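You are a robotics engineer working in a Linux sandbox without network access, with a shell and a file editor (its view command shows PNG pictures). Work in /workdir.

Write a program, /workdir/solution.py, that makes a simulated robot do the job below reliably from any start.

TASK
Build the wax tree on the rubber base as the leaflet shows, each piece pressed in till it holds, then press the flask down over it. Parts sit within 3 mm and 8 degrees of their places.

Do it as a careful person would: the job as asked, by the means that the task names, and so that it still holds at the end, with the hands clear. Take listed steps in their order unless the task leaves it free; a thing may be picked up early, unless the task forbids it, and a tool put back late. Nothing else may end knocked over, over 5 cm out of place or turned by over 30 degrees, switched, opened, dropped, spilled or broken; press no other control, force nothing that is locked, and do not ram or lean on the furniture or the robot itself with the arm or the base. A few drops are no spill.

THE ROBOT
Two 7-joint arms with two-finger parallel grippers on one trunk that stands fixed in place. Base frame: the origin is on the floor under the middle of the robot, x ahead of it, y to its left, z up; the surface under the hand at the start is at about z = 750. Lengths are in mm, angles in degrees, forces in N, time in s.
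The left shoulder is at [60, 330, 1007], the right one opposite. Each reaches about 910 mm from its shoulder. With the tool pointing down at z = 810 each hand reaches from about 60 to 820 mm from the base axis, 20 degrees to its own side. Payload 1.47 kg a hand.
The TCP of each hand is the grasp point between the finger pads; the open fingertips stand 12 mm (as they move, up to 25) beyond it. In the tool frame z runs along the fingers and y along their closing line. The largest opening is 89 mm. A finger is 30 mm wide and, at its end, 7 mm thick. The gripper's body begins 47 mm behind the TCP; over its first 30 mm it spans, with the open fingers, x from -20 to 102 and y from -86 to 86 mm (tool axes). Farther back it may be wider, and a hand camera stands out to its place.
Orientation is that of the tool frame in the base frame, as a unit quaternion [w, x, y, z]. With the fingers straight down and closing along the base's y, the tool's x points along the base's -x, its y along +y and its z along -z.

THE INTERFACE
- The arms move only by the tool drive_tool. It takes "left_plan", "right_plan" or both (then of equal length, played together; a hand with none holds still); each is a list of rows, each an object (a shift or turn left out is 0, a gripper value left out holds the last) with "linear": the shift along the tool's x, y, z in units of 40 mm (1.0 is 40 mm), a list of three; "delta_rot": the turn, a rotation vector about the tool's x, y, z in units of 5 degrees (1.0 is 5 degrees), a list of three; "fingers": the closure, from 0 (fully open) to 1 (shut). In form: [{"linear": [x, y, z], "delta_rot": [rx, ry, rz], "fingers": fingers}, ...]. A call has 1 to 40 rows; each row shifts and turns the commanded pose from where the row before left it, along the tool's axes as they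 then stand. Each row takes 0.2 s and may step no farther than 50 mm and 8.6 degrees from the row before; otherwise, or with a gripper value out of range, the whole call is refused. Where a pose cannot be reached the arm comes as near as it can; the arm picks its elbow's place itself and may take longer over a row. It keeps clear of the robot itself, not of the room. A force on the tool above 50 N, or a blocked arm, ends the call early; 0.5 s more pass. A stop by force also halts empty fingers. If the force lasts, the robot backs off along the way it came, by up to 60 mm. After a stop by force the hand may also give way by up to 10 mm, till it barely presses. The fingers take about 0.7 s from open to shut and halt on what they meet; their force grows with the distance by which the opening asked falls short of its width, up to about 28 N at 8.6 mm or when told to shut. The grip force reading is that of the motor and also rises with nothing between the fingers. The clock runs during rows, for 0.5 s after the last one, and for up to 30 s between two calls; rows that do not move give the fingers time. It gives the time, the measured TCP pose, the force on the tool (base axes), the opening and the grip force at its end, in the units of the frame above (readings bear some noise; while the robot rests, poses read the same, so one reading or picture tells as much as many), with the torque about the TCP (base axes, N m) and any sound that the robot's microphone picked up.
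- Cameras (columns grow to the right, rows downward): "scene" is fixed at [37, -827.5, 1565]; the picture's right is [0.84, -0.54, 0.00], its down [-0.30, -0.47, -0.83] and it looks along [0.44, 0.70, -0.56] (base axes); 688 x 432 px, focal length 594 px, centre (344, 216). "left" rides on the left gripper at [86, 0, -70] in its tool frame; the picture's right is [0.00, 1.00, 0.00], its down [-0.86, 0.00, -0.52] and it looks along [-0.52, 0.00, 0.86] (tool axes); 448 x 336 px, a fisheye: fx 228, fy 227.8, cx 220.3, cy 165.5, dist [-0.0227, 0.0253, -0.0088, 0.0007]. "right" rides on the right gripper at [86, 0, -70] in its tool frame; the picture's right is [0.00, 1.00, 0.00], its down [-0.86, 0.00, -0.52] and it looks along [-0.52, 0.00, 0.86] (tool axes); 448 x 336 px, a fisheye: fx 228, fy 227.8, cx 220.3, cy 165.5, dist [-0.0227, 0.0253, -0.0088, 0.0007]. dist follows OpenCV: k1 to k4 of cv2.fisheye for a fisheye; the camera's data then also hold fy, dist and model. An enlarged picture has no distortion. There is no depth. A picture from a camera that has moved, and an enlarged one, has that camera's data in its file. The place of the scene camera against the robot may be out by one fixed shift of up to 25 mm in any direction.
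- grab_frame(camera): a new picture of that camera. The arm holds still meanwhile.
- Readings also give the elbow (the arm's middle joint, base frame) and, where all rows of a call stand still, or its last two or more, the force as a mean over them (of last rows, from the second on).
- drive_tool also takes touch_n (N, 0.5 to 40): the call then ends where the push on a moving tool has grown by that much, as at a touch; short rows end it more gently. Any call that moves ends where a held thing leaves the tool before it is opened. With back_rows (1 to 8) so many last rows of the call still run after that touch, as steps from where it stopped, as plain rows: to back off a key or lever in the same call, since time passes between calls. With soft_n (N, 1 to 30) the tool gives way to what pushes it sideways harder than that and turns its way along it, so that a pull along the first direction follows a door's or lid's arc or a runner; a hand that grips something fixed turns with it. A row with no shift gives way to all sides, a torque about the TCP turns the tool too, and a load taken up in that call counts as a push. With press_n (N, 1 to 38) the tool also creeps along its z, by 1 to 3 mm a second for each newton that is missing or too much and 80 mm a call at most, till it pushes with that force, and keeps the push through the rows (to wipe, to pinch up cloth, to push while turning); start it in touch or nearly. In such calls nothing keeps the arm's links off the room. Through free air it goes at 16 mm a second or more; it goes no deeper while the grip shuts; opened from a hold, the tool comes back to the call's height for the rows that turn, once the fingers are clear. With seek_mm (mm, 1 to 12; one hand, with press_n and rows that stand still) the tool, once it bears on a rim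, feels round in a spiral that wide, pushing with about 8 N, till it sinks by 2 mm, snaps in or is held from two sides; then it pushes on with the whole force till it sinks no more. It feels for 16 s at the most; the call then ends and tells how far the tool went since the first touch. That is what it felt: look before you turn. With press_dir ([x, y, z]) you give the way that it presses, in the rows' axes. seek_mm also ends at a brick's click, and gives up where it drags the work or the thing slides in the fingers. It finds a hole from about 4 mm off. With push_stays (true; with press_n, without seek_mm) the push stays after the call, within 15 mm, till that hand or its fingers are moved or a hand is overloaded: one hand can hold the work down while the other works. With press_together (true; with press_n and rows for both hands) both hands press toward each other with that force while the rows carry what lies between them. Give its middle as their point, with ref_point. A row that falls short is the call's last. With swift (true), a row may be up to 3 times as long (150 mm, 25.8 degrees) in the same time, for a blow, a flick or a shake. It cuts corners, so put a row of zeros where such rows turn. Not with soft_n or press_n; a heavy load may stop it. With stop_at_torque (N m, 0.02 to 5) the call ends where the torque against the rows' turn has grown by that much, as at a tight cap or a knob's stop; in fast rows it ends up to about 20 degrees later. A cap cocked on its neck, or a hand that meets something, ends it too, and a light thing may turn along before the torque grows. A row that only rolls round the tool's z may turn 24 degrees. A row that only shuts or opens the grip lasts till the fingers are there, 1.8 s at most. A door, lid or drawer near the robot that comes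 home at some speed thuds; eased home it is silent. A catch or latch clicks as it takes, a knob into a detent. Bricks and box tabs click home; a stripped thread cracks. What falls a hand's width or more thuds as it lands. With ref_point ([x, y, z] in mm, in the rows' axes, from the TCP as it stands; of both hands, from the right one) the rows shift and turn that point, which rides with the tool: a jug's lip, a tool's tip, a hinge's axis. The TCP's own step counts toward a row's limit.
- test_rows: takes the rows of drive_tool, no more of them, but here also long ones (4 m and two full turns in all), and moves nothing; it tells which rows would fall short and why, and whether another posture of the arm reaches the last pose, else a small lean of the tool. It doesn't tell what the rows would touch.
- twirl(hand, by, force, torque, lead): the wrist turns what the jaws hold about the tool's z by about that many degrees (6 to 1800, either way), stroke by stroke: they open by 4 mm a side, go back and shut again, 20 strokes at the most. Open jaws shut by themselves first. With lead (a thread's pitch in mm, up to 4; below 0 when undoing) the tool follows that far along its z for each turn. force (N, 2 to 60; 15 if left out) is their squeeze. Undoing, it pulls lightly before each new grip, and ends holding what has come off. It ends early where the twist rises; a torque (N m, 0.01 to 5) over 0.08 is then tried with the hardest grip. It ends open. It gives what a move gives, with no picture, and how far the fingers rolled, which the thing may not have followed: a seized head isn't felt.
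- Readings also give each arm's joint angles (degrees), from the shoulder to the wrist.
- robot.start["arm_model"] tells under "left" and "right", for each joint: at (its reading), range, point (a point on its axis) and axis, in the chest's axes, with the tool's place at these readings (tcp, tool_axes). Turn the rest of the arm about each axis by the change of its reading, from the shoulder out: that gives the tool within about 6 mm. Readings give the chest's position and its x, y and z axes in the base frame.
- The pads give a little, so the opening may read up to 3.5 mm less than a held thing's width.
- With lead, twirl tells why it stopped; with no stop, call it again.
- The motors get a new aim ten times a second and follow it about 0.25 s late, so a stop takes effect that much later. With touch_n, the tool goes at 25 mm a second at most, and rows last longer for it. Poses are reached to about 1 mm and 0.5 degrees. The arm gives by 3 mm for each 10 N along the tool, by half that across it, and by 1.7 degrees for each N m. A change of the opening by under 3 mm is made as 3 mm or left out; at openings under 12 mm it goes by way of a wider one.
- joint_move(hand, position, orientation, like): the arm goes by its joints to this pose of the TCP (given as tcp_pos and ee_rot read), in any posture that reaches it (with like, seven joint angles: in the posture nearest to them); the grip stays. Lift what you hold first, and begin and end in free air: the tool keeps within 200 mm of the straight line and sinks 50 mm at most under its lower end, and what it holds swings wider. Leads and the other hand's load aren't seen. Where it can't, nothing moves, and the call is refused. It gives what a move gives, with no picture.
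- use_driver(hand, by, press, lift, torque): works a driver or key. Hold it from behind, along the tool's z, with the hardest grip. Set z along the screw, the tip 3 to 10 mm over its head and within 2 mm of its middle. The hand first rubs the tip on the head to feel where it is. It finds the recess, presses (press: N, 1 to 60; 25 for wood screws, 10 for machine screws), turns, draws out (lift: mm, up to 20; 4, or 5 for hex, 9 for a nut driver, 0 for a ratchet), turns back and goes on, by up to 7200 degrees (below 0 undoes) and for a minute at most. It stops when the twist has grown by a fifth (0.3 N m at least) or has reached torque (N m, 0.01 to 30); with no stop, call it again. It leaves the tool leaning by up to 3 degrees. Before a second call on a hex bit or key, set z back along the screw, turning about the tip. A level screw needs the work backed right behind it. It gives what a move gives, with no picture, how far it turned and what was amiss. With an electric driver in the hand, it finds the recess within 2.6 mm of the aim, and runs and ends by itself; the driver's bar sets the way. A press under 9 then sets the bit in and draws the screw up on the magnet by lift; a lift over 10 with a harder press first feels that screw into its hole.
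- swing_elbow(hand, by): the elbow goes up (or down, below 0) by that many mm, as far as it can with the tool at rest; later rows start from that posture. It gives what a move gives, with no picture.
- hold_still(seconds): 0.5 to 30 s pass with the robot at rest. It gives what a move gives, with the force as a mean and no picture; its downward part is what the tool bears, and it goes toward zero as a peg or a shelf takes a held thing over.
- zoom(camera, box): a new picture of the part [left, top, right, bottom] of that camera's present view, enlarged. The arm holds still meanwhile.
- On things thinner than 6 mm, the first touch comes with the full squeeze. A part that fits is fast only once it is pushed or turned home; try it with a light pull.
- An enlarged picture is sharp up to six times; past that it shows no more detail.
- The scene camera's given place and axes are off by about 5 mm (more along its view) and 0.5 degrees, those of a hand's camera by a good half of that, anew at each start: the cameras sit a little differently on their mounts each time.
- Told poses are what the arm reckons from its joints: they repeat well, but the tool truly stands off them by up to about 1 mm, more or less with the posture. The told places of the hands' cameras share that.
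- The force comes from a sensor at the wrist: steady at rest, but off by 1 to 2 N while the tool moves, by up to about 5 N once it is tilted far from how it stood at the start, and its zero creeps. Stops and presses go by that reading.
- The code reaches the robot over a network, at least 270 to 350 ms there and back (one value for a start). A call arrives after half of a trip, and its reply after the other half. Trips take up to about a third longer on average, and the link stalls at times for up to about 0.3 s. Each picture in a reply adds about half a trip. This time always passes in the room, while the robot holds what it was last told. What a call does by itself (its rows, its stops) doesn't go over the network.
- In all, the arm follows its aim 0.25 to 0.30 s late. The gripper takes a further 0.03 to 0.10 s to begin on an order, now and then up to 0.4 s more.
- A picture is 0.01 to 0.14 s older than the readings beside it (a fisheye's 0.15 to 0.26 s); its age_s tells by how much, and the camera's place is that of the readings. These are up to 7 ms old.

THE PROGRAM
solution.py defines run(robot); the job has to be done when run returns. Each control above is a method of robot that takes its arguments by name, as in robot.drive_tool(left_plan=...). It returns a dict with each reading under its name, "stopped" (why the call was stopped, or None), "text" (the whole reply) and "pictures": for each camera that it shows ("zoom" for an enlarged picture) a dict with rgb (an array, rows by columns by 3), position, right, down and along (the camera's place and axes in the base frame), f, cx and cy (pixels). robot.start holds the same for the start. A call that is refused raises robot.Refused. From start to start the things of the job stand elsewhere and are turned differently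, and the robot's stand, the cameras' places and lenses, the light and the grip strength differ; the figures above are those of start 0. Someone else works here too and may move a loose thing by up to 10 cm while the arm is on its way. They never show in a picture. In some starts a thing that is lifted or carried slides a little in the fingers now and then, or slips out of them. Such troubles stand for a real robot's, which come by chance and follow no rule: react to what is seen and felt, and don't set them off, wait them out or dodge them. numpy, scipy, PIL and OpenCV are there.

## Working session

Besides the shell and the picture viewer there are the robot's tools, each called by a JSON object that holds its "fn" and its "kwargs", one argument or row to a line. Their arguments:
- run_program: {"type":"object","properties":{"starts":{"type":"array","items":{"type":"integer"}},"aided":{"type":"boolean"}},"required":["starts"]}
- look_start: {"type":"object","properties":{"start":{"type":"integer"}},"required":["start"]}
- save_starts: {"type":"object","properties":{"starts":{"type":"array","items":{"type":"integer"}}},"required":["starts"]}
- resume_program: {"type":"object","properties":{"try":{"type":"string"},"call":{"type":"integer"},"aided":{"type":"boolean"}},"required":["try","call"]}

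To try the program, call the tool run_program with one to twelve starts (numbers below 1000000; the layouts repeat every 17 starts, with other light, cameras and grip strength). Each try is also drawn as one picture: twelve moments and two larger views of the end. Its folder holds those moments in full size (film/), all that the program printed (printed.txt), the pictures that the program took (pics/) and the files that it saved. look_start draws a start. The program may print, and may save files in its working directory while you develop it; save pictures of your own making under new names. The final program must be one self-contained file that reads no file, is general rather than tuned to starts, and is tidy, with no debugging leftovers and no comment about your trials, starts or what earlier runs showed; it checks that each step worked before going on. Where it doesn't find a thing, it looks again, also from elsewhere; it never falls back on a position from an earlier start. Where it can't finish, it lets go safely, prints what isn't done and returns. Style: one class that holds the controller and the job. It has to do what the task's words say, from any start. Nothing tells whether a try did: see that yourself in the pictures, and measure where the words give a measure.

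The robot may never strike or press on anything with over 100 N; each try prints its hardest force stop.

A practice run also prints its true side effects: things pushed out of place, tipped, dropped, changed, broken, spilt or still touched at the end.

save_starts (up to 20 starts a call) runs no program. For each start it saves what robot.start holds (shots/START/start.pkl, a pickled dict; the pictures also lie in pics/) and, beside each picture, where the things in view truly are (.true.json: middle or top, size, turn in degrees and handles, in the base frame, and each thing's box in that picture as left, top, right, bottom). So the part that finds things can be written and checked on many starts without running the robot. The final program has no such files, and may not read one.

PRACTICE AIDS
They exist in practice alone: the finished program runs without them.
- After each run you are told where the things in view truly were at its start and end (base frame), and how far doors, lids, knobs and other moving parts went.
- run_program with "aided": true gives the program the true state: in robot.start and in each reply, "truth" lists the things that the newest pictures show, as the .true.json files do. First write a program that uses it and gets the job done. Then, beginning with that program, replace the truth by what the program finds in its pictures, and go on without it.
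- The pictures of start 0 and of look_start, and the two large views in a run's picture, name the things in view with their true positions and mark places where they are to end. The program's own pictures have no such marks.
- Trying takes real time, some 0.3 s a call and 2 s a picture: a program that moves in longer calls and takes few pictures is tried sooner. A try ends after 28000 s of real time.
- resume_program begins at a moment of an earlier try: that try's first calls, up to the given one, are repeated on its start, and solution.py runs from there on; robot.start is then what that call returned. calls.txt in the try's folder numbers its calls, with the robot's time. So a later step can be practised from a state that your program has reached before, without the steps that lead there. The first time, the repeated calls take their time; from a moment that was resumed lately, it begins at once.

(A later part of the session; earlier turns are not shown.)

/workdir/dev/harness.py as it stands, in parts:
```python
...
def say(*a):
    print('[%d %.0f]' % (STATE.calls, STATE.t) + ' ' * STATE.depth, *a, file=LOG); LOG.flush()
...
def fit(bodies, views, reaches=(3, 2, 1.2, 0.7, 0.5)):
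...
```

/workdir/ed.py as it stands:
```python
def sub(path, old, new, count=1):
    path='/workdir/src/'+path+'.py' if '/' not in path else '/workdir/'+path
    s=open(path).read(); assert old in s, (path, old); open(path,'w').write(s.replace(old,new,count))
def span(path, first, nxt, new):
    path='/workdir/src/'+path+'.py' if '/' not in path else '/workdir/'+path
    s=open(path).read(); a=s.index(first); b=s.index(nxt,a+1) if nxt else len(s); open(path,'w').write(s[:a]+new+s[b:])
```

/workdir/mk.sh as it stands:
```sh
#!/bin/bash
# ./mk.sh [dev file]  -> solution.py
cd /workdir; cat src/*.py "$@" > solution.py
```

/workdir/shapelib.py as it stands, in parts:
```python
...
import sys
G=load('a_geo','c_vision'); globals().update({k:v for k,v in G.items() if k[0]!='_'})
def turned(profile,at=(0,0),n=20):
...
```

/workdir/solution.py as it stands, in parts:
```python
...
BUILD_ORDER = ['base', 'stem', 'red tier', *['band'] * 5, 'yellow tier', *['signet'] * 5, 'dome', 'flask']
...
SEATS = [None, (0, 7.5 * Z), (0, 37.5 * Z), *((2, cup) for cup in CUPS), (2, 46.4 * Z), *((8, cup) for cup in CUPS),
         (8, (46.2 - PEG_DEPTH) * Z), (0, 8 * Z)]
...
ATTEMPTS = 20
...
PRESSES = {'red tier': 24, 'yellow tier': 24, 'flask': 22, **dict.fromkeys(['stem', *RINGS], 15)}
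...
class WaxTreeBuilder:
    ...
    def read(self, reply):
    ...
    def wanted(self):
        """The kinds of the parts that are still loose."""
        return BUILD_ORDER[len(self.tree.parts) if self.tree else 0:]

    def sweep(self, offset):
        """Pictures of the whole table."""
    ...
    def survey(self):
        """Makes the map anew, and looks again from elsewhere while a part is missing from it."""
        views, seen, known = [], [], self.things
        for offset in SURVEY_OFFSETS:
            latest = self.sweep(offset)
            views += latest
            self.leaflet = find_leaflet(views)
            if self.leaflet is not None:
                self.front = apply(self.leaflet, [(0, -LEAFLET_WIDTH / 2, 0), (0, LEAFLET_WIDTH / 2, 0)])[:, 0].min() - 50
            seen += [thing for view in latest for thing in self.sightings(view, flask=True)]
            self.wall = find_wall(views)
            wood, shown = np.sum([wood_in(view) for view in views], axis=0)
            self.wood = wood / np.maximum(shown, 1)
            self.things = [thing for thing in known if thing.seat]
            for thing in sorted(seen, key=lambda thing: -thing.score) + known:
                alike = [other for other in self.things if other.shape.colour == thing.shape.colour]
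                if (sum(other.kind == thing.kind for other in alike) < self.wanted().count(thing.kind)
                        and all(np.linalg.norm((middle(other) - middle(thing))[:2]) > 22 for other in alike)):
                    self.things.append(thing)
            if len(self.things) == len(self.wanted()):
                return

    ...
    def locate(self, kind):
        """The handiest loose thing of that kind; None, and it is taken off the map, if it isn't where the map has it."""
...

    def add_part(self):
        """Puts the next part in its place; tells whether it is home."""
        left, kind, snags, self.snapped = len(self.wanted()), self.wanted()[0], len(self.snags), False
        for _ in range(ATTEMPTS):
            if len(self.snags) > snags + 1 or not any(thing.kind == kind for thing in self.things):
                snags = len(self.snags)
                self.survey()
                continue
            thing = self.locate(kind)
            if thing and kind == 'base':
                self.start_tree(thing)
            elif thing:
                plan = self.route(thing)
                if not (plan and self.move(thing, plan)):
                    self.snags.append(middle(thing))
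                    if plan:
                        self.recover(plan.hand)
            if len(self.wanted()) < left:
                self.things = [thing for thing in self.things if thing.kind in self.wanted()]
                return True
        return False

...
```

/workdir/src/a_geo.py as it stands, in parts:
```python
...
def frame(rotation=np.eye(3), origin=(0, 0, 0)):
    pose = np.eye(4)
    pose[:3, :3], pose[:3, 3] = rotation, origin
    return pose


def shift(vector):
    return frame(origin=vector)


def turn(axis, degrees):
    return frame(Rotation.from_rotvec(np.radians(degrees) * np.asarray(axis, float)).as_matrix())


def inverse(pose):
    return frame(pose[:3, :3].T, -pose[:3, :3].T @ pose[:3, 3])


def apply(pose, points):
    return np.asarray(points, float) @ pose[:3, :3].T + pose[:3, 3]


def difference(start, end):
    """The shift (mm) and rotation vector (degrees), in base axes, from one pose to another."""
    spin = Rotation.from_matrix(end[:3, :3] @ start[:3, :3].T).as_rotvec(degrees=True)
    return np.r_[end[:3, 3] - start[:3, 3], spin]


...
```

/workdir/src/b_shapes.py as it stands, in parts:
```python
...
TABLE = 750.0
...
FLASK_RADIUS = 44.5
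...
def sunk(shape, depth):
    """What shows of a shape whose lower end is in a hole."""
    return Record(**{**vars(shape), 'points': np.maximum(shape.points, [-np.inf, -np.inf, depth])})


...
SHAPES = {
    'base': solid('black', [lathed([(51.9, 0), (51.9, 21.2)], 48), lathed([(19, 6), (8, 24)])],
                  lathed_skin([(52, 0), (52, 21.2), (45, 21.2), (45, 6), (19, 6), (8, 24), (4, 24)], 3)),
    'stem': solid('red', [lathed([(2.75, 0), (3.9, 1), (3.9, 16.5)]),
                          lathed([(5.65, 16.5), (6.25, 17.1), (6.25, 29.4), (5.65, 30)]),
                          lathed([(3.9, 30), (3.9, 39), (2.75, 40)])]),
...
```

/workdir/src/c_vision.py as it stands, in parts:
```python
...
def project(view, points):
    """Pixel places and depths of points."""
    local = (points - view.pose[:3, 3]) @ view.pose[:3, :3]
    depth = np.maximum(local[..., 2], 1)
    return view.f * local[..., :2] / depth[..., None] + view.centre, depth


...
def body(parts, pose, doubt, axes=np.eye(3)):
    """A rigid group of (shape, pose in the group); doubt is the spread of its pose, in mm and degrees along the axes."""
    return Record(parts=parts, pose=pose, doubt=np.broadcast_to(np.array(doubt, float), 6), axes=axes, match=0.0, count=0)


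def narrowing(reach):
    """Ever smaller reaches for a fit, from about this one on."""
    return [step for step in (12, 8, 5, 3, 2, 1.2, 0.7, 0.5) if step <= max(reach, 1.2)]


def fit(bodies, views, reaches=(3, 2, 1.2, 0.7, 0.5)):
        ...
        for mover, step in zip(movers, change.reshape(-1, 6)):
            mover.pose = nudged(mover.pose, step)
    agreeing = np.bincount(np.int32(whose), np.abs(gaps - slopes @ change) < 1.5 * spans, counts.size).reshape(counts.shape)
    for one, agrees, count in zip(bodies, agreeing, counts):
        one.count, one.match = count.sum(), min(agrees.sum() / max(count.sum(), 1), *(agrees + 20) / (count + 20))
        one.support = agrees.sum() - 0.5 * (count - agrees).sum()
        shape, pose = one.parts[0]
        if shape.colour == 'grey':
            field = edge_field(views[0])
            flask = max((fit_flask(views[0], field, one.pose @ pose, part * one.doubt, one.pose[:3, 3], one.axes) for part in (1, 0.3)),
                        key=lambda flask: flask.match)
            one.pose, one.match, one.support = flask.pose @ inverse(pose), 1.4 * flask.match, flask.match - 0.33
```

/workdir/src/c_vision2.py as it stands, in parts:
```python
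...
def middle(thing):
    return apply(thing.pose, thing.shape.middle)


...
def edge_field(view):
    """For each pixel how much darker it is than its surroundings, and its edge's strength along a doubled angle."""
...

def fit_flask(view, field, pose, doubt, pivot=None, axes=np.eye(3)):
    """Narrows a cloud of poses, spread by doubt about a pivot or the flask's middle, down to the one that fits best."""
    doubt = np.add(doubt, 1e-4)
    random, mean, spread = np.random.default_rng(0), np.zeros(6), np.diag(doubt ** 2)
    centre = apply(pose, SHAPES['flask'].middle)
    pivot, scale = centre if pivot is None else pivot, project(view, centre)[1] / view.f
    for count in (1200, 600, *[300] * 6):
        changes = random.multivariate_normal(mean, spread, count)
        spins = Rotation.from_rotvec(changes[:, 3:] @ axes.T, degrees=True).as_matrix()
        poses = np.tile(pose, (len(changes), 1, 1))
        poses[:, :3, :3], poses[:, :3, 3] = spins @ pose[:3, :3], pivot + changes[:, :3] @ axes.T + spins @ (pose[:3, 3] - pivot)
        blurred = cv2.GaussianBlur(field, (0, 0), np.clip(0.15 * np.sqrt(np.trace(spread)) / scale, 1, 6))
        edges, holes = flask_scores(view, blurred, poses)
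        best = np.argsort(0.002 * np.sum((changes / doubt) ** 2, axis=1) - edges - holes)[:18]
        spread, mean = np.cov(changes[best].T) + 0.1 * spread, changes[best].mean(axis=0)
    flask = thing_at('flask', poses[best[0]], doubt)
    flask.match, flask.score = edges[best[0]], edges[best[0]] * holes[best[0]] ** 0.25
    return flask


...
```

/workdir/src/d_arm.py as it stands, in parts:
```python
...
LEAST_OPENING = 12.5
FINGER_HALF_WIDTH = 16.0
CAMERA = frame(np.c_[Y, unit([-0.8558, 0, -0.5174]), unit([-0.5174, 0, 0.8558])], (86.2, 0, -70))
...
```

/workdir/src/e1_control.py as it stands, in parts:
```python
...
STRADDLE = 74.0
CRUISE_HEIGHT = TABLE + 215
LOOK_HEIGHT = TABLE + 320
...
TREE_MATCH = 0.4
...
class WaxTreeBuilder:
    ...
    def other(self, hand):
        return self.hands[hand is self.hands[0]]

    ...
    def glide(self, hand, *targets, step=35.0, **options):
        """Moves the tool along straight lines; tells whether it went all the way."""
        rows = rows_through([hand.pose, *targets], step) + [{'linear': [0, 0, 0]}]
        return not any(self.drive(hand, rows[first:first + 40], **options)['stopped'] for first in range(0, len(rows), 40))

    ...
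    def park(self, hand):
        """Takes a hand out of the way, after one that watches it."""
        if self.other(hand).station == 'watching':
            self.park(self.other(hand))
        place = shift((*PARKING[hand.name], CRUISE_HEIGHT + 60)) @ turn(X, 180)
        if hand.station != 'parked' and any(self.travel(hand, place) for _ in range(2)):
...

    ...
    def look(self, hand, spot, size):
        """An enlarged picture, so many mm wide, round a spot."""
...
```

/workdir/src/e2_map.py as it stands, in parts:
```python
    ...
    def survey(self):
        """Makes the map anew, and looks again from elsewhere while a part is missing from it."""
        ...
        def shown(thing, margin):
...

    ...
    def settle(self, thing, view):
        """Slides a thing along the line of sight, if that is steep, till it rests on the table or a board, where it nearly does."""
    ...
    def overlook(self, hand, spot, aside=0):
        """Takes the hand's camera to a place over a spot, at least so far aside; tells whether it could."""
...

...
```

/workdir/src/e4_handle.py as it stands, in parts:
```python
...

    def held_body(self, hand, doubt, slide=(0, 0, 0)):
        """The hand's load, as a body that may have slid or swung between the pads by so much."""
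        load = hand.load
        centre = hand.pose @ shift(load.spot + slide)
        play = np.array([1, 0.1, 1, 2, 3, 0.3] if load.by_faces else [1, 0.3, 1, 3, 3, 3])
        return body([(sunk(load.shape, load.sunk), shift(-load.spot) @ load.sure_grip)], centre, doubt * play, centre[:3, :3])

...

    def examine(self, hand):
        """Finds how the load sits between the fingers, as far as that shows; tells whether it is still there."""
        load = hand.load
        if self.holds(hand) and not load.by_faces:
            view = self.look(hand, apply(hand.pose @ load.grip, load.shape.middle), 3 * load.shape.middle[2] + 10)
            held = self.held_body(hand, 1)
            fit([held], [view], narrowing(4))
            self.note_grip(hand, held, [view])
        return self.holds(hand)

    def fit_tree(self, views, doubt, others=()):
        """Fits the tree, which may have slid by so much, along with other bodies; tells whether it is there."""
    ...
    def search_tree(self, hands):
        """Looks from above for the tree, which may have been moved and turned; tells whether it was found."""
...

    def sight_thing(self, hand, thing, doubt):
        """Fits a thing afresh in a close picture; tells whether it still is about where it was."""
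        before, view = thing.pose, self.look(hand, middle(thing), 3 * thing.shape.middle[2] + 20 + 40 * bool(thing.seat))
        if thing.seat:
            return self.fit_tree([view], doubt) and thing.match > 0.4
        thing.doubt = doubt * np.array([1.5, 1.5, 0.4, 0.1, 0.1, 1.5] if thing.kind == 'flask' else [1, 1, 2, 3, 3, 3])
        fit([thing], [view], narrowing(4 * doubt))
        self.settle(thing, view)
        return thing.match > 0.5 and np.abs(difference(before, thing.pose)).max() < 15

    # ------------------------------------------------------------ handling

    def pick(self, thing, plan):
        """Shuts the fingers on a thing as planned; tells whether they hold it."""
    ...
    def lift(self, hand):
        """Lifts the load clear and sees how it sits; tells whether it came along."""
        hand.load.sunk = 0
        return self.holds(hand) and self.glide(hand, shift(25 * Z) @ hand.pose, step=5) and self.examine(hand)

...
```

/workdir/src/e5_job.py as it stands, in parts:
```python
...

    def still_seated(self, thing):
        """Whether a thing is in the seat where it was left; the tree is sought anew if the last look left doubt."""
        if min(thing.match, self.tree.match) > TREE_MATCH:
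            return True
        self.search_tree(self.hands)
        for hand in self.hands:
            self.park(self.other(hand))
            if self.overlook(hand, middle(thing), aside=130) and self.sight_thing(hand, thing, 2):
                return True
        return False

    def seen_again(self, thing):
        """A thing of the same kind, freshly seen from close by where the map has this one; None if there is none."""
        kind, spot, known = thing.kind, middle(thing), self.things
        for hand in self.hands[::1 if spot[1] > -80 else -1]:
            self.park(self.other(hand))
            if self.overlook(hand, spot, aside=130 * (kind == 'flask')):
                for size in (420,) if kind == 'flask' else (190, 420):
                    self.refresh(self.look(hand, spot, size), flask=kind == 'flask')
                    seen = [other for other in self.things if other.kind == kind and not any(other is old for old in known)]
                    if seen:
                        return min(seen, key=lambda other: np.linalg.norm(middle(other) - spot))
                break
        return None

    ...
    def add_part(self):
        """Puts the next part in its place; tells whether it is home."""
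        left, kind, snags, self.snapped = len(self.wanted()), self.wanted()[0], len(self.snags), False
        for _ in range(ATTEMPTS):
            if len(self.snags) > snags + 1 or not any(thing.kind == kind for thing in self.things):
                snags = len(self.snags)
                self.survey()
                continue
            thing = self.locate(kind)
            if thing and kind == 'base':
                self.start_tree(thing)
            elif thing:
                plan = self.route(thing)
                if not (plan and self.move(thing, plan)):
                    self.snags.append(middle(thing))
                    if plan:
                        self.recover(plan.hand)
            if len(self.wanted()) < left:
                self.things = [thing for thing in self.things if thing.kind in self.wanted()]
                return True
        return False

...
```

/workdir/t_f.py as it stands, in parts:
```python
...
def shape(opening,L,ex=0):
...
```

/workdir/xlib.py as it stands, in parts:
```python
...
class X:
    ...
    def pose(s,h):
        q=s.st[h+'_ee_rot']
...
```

View /workdir/v/m.jpg

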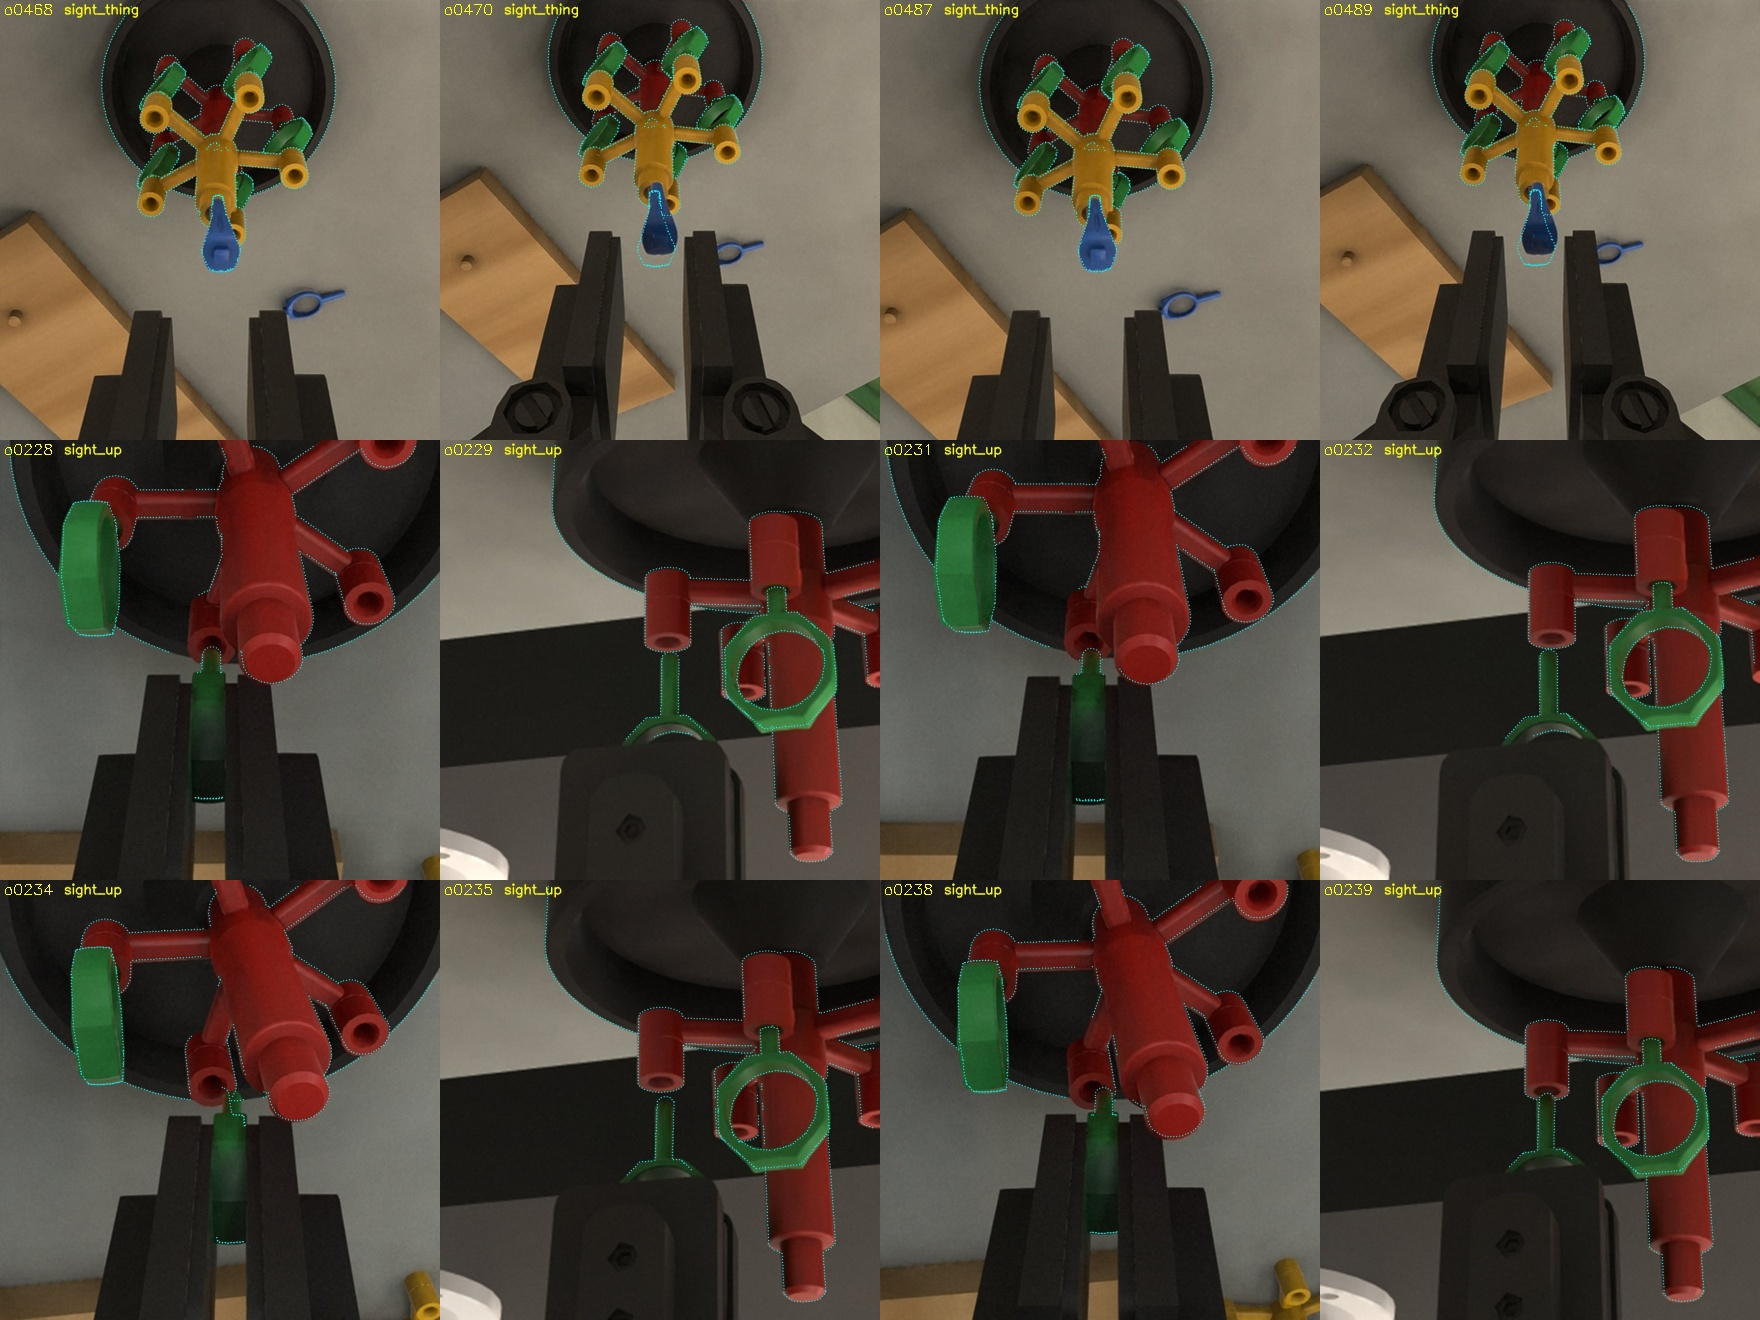

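```bash
cd /workdir; cp -r src bak/src_044 2>/dev/null; cat > /tmp/e.py <<'E'
from ed import *
# flask tracking by edges alone
sub('c_vision',"""            field = edge_field(views[0])
            flask = max((fit_flask(views[0], field, one.pose @ pose, part * one.doubt, one.pose[:3, 3], one.axes) for part in (1, 0.3)),
                        key=lambda flask: flask.match)""","""            field = edge_field(views[0])
            flask = max((fit_flask(views[0], field, one.pose @ pose, part * one.doubt, frame(one.axes, one.pose[:3, 3]), by_holes=False)
                         for part in (1, 0.3)), key=lambda flask: flask.match)""")
span('c_vision2','def fit_flask','    for count in (1200','''def fit_flask(view, field, pose, doubt, about=None, by_holes=True):
    """Narrows a cloud of poses, spread by doubt about a frame or the flask's middle, down to the one that fits best."""
    doubt = np.add(doubt, 1e-4)
    random, mean, spread = np.random.default_rng(0), np.zeros(6), np.diag(doubt ** 2)
    centre = apply(pose, SHAPES['flask'].middle)
    about = shift(centre) if about is None else about
    axes, pivot, scale = about[:3, :3], about[:3, 3], project(view, centre)[1] / view.f
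''')
sub('c_vision2',"- edges - holes)[:18]","- edges - by_holes * holes)[:18]")
span('e4_handle','    def held_body','    def examine','''    def held_body(self, hand, doubt, slip=np.eye(4)):
        """The hand's load, after a slip between the pads, as a body that may have slid or swung by so much more."""
        load = hand.load
        play = np.array([1, 0.1, 1, 2, 3, 0.3] if load.by_faces else [1, 0.3, 1, 3, 3, 3])
        return body([(sunk(load.shape, load.sunk), shift(-load.spot) @ load.sure_grip)], hand.pose @ shift(load.spot) @ slip,
                    doubt * play, hand.pose[:3, :3])

    def holds(self, hand):
        return hand.load is not None and hand.opening > hand.load.width / 2

    def note_grip(self, hand, held, views):
        """Notes the load's fitted pose, after a wider search if it fits badly; tells whether the load was found.

        One view tells distance poorly, so later fits start from what two views or a clear slide have shown.
        A ring that is held by its faces shows too little of itself to the hand's own camera alone.
        A part that has swung by a quarter turn shows that camera nearly the same outline as before.
        """
        load, slips = hand.load, []
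        if not self.holds(hand) or load.by_faces and len(views) == 1:
            return self.holds(hand)
        if held.match < 0.5 and len(views) > 1:
            slips += [shift((x, 0, z)) for x in (-7, 0, 7) for z in (-16, -8, 0, 8)]
        if held.match < 0.93 and not load.by_faces and load.kind != 'flask':
            slips += [turn(Y, swing) for swing in (-90, 90, 180)]
        least = max(held.support, 0) + held.count * (0.15 if load.by_faces else 0.08)
        for guess in (self.held_body(hand, np.array([4, 1.5, 4, 1.5, 4, 1.5]), slip) for slip in slips):
            fit([guess, body(self.tree.parts, self.tree.pose, 0)], views, narrowing(8))
            if guess.support > least:
                held, least = guess, guess.support
        if held.support <= 0 or held.match < 0.3:
            return False
        load.grip = inverse(hand.pose) @ held.pose @ held.parts[0][1]
        if len(views) > 1 or np.abs(difference(load.sure_grip, load.grip) / [2, 2, 2, 3, 3, 3]).max() > 1:
            load.sure_grip = load.grip
        return True

''')
span('e4_handle','    def sight_thing','    # ------------------------------------------------------------ handling','''    def sight_thing(self, hand, thing, doubt):
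        """Fits a thing afresh in a close picture; tells whether it still is about where it was."""
        before, view = thing.pose, self.look(hand, middle(thing), 3 * thing.shape.middle[2] + 20 + 40 * bool(thing.seat))
        if thing.seat and thing.kind != 'flask':
            return self.fit_tree([view], max(doubt, 1.7)) and thing.match > 0.4
        on_table = thing.kind == 'flask' and not thing.seat
        thing.doubt = doubt * np.array([1.5, 1.5, 0.4, 0.1, 0.1, 1.5] if on_table else [1, 1, 2, 3, 3, 3])
        fit([thing], [view], narrowing(4 * doubt))
        if not thing.seat:
            self.settle(thing, view)
        return thing.match > 0.5 and np.abs(difference(before, thing.pose)).max() < 15

''')
sub('e4_handle',"""        hand.load.sunk = 0
        return self.holds(hand) and self.glide(hand, shift(25 * Z) @ hand.pose, step=5) and self.examine(hand)""",
"""        load = hand.load
        load.sunk, foot = 0, (inverse(self.tree.pose) @ hand.pose @ load.grip)[:3, 3]
        rise = max(25, TREE_HEIGHT - foot[2]) if load.kind == 'flask' and np.hypot(*foot[:2]) < FLASK_RADIUS else 25
        return self.holds(hand) and self.glide(hand, shift(rise * Z) @ hand.pose, step=5) and self.examine(hand)""")
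sub('e1_control',"CRUISE_HEIGHT = TABLE + 215","TREE_HEIGHT = 165.0\nCRUISE_HEIGHT = TABLE + 215")
sub('e4_handle',"""        load = hand.load
        if self.holds(hand):
            self.park""","""        load = hand.load
        if load and hand.opening > EMPTY:
            self.park""")
sub('d_arm',"FINGER_HALF_WIDTH = 16.0","# Shut fingers that are farther apart than this have something between them.\nEMPTY = 1.8\nFINGER_HALF_WIDTH = 16.0")
span('e5_job','    def still_seated','    def seen_again','''    def still_seated(self, thing):
        """Whether a thing is in the seat where it was left; the tree is sought anew if the last look left doubt."""
        if thing.kind != 'flask':
            if min(thing.match, self.tree.match) > TREE_MATCH:
                return True
            self.search_tree(self.hands)
        for hand in self.hands:
            self.park(self.other(hand))
            if self.overlook(hand, middle(thing), aside=130) and self.sight_thing(hand, thing, 2):
                return True
        return False

''')
sub('e5_job',"""                snags = len(self.snags)
                self.survey()
                continue
""","""                snags = len(self.snags)
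                self.survey()
            if not any(thing.kind == kind for thing in self.things):
                return False
""")
E
PYTHONPATH=.:$PYTHONPATH python3 /tmp/e.py; grep -h "drag True" runs/04*/log.txt | head -5; cat dev/flask.py
```

```text
[753 1483]  drag True l [698.7 -40.8 814.2] o0.0 F[ 0.2 -0.1  1.1] (14s)
[766 1519]  drag True l [700.9 -42.1 813. ] o0.0 F[ 0.  -0.1  1.1] (9s)
[779 1558]  drag True l [701.  -38.8 808. ] o0.0 F[0.2 0.  1.1] (11s)
[320 637]  drag True l [580.4 204.5 820.2] o0.0 F[-0.4 -0.1 -0.2] (8s)
[846 1639]  drag True l [690.4 -49.1 808. ] o0.0 F[-1.1 -0.1  0.3] (14s)

BUILD_ORDER[1], BUILD_ORDER[-1] = BUILD_ORDER[-1], BUILD_ORDER[1]; SEATS[1] = SEATS[-1]
PRESSES['stem'] = 22
MOST_SNAGS = 3
def experiment(b):
    b.add_part(); say('flask', b.add_part())
    for h in b.hands: b.park(h)
```

```bash
cd /workdir; cat > /tmp/e.py <<'E'
from ed import *
span('e5_job','    def add_part','            thing = self.locate(kind)','''    def mapped(self, kind):
        return any(thing.kind == kind for thing in self.things)

    def seek(self, kind):
        """Surveys the table, once more if need be; tells whether a thing of that kind has shown."""
        for _ in range(2):
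            self.survey()
            if self.mapped(kind):
                return True
        return False

    def add_part(self):
        """Puts the next part in its place; tells whether it is home."""
        left, kind, snags, self.snapped = len(self.wanted()), self.wanted()[0], len(self.snags), False
        for _ in range(ATTEMPTS):
            if len(self.snags) > snags + 1 or not self.mapped(kind):
                snags = len(self.snags)
                if not self.seek(kind):
                    return False
''')
sub('e2_map',"            latest = self.sweep(offset)\n","            latest = self.sweep(offset + self.random.uniform(-20, 20, 3) * bool(known))\n")
E
PYTHONPATH=.:$PYTHONPATH python3 /tmp/e.py; cat > dev/flask2.py <<'E'

BUILD_ORDER[1], BUILD_ORDER[-1] = BUILD_ORDER[-1], BUILD_ORDER[1]; SEATS[1] = SEATS[-1]
PRESSES['stem'] = 22
MOST_SNAGS = 5
def experiment(b):
    insert, sits, first = b.insert, b.sits, [True]
    def bad_insert(hand, number, goal, joints):
        if not first[0]: return insert(hand, number, goal, joints)
        b.sits = lambda *a: True
        r = insert(hand, number, shift(apply(turn(Z, hand.pose[0, 3] * 50), 8 * X)) @ goal, joints)
        b.sits = sits; first[0] = False
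        return r
    b.insert = bad_insert
    b.add_part(); say('flask', b.add_part())
    for h in b.hands: b.park(h)
E
./mk.sh dev/harness.py dev/flask2.py; python3 -c "import ast;ast.parse(open('solution.py').read())"
```

```text
(no output)
```

{"fn": "run_program", "kwargs": {
  "starts": [2,3,5,10],
  "aided": true
}}

```text
start 2: the program ran to its end; ended at 346 s after 161 calls; force stops 0; side effects: none; picture: runs/045_start2/film.png
truly, at the start (base frame, mm): rubber sprue base middle [749.0, 256.0, 762.0], turned 171.0 degrees; wax stem middle [608.0, 224.0, 756.0], turned -63.0 degrees; red wax tier middle [565.0, 505.0, 778.0], turned -116.0 degrees; wax band middle [535.0, 124.0, 772.0], turned -90.0 degrees; wax band middle [575.0, 76.0, 772.0], turned -90.0 degrees; wax band middle [615.0, 124.0, 772.0], turned -90.0 degrees; wax band middle [655.0, 76.0, 772.0], turned -90.0 degrees; wax band middle [695.0, 124.0, 772.0], turned -90.0 degrees; yellow wax tier middle [621.0, 400.0, 787.0], turned 151.0 degrees; wax signet middle [613.0, -10.0, 753.0], turned -133.0 degrees; wax signet middle [538.0, 268.0, 753.0], turned 53.0 degrees; wax signet middle [486.0, 72.0, 753.0], turned 125.0 degrees; wax signet middle [493.0, -12.0, 753.0], turned -159.0 degrees; wax signet middle [563.0, 200.0, 753.0], turned 164.0 degrees; wax dome middle [552.0, -29.0, 754.0], turned 12.0 degrees; perforated flask middle [819.0, -90.0, 794.0], turned -133.0 degrees
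truly, at the end (base frame, mm): rubber sprue base middle [749.0, 256.0, 762.0], turned 171.0 degrees; wax stem middle [608.0, 224.0, 756.0], turned -63.0 degrees; red wax tier middle [565.0, 505.0, 778.0], turned -116.0 degrees; wax band middle [535.0, 124.0, 772.0], turned -90.0 degrees; wax band middle [575.0, 76.0, 772.0], turned -90.0 degrees; wax band middle [615.0, 124.0, 772.0], turned -90.0 degrees; wax band middle [655.0, 76.0, 772.0], turned -90.0 degrees; wax band middle [695.0, 124.0, 772.0], turned -90.0 degrees; yellow wax tier middle [621.0, 400.0, 787.0], turned 151.0 degrees; wax signet middle [613.0, -10.0, 753.0], turned -133.0 degrees; wax signet middle [538.0, 268.0, 753.0], turned 53.0 degrees; wax signet middle [486.0, 72.0, 753.0], turned 125.0 degrees; wax signet middle [493.0, -12.0, 753.0], turned -159.0 degrees; wax signet middle [563.0, 200.0, 753.0], turned 164.0 degrees; wax dome middle [552.0, -29.0, 754.0], turned 12.0 degrees; perforated flask middle [749.0, 256.0, 833.0], turned -28.0 degrees

start 3: the program ran to its end; ended at 504 s after 230 calls; force stops 0; side effects: none; picture: runs/045_start3/film.png
truly, at the start (base frame, mm): rubber sprue base middle [655.0, 166.0, 762.0], turned -7.0 degrees; wax stem middle [627.0, 263.0, 756.0], turned -87.0 degrees; red wax tier middle [456.0, 454.0, 778.0], turned -132.0 degrees; wax band middle [435.0, 74.0, 772.0], turned -90.0 degrees; wax band middle [475.0, 26.0, 772.0], turned -90.0 degrees; wax band middle [515.0, 74.0, 772.0], turned -90.0 degrees; wax band middle [555.0, 26.0, 772.0], turned -90.0 degrees; wax band middle [595.0, 74.0, 772.0], turned -90.0 degrees; yellow wax tier middle [475.0, 275.0, 773.0], turned -91.0 degrees; wax signet middle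 [380.0, -58.0, 753.0], turned 74.0 degrees; wax signet middle [699.0, -199.0, 753.0], turned 83.0 degrees; wax signet middle [384.0, 187.0, 753.0], turned -139.0 degrees; wax signet middle [515.0, -27.0, 753.0], turned 111.0 degrees; wax signet middle [672.0, 0.0, 753.0], turned -35.0 degrees; wax dome middle [694.0, 316.0, 754.0], turned 32.0 degrees; perforated flask middle [633.0, -89.0, 794.0], turned 146.0 degrees
truly, at the end (base frame, mm): rubber sprue base middle [655.0, 165.0, 762.0], turned -7.0 degrees; wax stem middle [627.0, 263.0, 756.0], turned -87.0 degrees; red wax tier middle [456.0, 454.0, 778.0], turned -132.0 degrees; wax band middle [435.0, 74.0, 772.0], turned -90.0 degrees; wax band middle [475.0, 26.0, 772.0], turned -90.0 degrees; wax band middle [515.0, 74.0, 772.0], turned -90.0 degrees; wax band middle [555.0, 26.0, 772.0], turned -90.0 degrees; wax band middle [595.0, 74.0, 772.0], turned -90.0 degrees; yellow wax tier middle [475.0, 275.0, 773.0], turned -91.0 degrees; wax signet middle [380.0, -58.0, 753.0], turned 74.0 degrees; wax signet middle [699.0, -199.0, 753.0], turned 83.0 degrees; wax signet middle [384.0, 187.0, 753.0], turned -139.0 degrees; wax signet middle [516.0, -28.0, 753.0], turned 111.0 degrees; wax signet middle [671.0, 1.0, 753.0], turned -35.0 degrees; wax dome middle [694.0, 316.0, 754.0], turned 32.0 degrees; perforated flask middle [655.0, 165.0, 833.0], turned -60.0 degrees

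start 5: the program ran to its end; ended at 543 s after 254 calls; force stops 0; side effects: none; picture: runs/045_start5/film.png
truly, at the start (base frame, mm): rubber sprue base middle [688.0, 179.0, 762.0], turned -13.0 degrees; wax stem middle [570.0, 157.0, 756.0], turned -30.0 degrees; red wax tier middle [750.0, 386.0, 784.0], turned 158.0 degrees; wax band middle [485.0, 24.0, 772.0], turned -90.0 degrees; wax band middle [525.0, -24.0, 772.0], turned -90.0 degrees; wax band middle [565.0, 24.0, 772.0], turned -90.0 degrees; wax band middle [605.0, -24.0, 772.0], turned -90.0 degrees; wax band middle [645.0, 24.0, 772.0], turned -90.0 degrees; yellow wax tier middle [477.0, 169.0, 773.0], turned 70.0 degrees; wax signet middle [691.0, -189.0, 753.0], turned 60.0 degrees; wax signet middle [445.0, -105.0, 753.0], turned 2.0 degrees; wax signet middle [563.0, 228.0, 753.0], turned 152.0 degrees; wax signet middle [715.0, 67.0, 753.0], turned -72.0 degrees; wax signet middle [563.0, 100.0, 753.0], turned 72.0 degrees; wax dome middle [480.0, 82.0, 754.0], turned 12.0 degrees; perforated flask middle [560.0, -142.0, 794.0], turned -167.0 degrees
truly, at the end (base frame, mm): rubber sprue base middle [691.0, 188.0, 762.0], turned -9.0 degrees; wax stem middle [570.0, 157.0, 756.0], turned -30.0 degrees; red wax tier middle [750.0, 386.0, 784.0], turned 158.0 degrees; wax band middle [485.0, 24.0, 772.0], turned -90.0 degrees; wax band middle [525.0, -24.0, 772.0], turned -90.0 degrees; wax band middle [566.0, 23.0, 772.0], turned -90.0 degrees; wax band middle [605.0, -24.0, 772.0], turned -90.0 degrees; wax band middle [645.0, 24.0, 772.0], turned -90.0 degrees; yellow wax tier middle [477.0, 169.0, 773.0], turned 70.0 degrees; wax signet middle [691.0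, -188.0, 753.0], turned 60.0 degrees; wax signet middle [445.0, -105.0, 753.0], turned 2.0 degrees; wax signet middle [563.0, 228.0, 753.0], turned 152.0 degrees; wax signet middle [715.0, 67.0, 753.0], turned -72.0 degrees; wax signet middle [563.0, 100.0, 753.0], turned 72.0 degrees; wax dome middle [480.0, 82.0, 754.0], turned 12.0 degrees; perforated flask middle [691.0, 188.0, 833.0], turned -177.0 degrees

start 10: the program ran to its end; ended at 528 s after 246 calls; force stops 0; side effects: none; picture: runs/045_start10/film.png
truly, at the start (base frame, mm): rubber sprue base middle [717.0, 85.0, 762.0], turned -90.0 degrees; wax stem middle [679.0, 208.0, 756.0], turned 143.0 degrees; red wax tier middle [537.0, 385.0, 784.0], turned -81.0 degrees; wax band middle [584.0, -31.0, 772.0], turned -83.0 degrees; wax band middle [630.0, -74.0, 772.0], turned -83.0 degrees; wax band middle [664.0, -22.0, 772.0], turned -83.0 degrees; wax band middle [709.0, -65.0, 772.0], turned -83.0 degrees; wax band middle [743.0, -12.0, 772.0], turned -83.0 degrees; yellow wax tier middle [746.0, 351.0, 782.0], turned -121.0 degrees; wax signet middle [767.0, 198.0, 753.0], turned 47.0 degrees; wax signet middle [742.0, -129.0, 753.0], turned 97.0 degrees; wax signet middle [805.0, -293.0, 753.0], turned 98.0 degrees; wax signet middle [596.0, 188.0, 753.0], turned -139.0 degrees; wax signet middle [510.0, -161.0, 753.0], turned 73.0 degrees; wax dome middle [831.0, 75.0, 754.0], turned 177.0 degrees; perforated flask middle [637.0, -248.0, 794.0], turned -125.0 degrees
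truly, at the end (base frame, mm): rubber sprue base middle [722.0, 98.0, 762.0], turned -89.0 degrees; wax stem middle [679.0, 208.0, 756.0], turned 143.0 degrees; red wax tier middle [537.0, 385.0, 784.0], turned -81.0 degrees; wax band middle [584.0, -31.0, 772.0], turned -83.0 degrees; wax band middle [630.0, -74.0, 772.0], turned -83.0 degrees; wax band middle [664.0, -22.0, 772.0], turned -83.0 degrees; wax band middle [709.0, -65.0, 772.0], turned -83.0 degrees; wax band middle [743.0, -12.0, 772.0], turned -83.0 degrees; yellow wax tier middle [746.0, 351.0, 782.0], turned -121.0 degrees; wax signet middle [767.0, 198.0, 753.0], turned 47.0 degrees; wax signet middle [742.0, -129.0, 753.0], turned 97.0 degrees; wax signet middle [805.0, -293.0, 753.0], turned 98.0 degrees; wax signet middle [596.0, 188.0, 753.0], turned -139.0 degrees; wax signet middle [510.0, -161.0, 753.0], turned 73.0 degrees; wax dome middle [831.0, 75.0, 754.0], turned 177.0 degrees; perforated flask middle [722.0, 98.0, 833.0], turned 29.0 degrees
```

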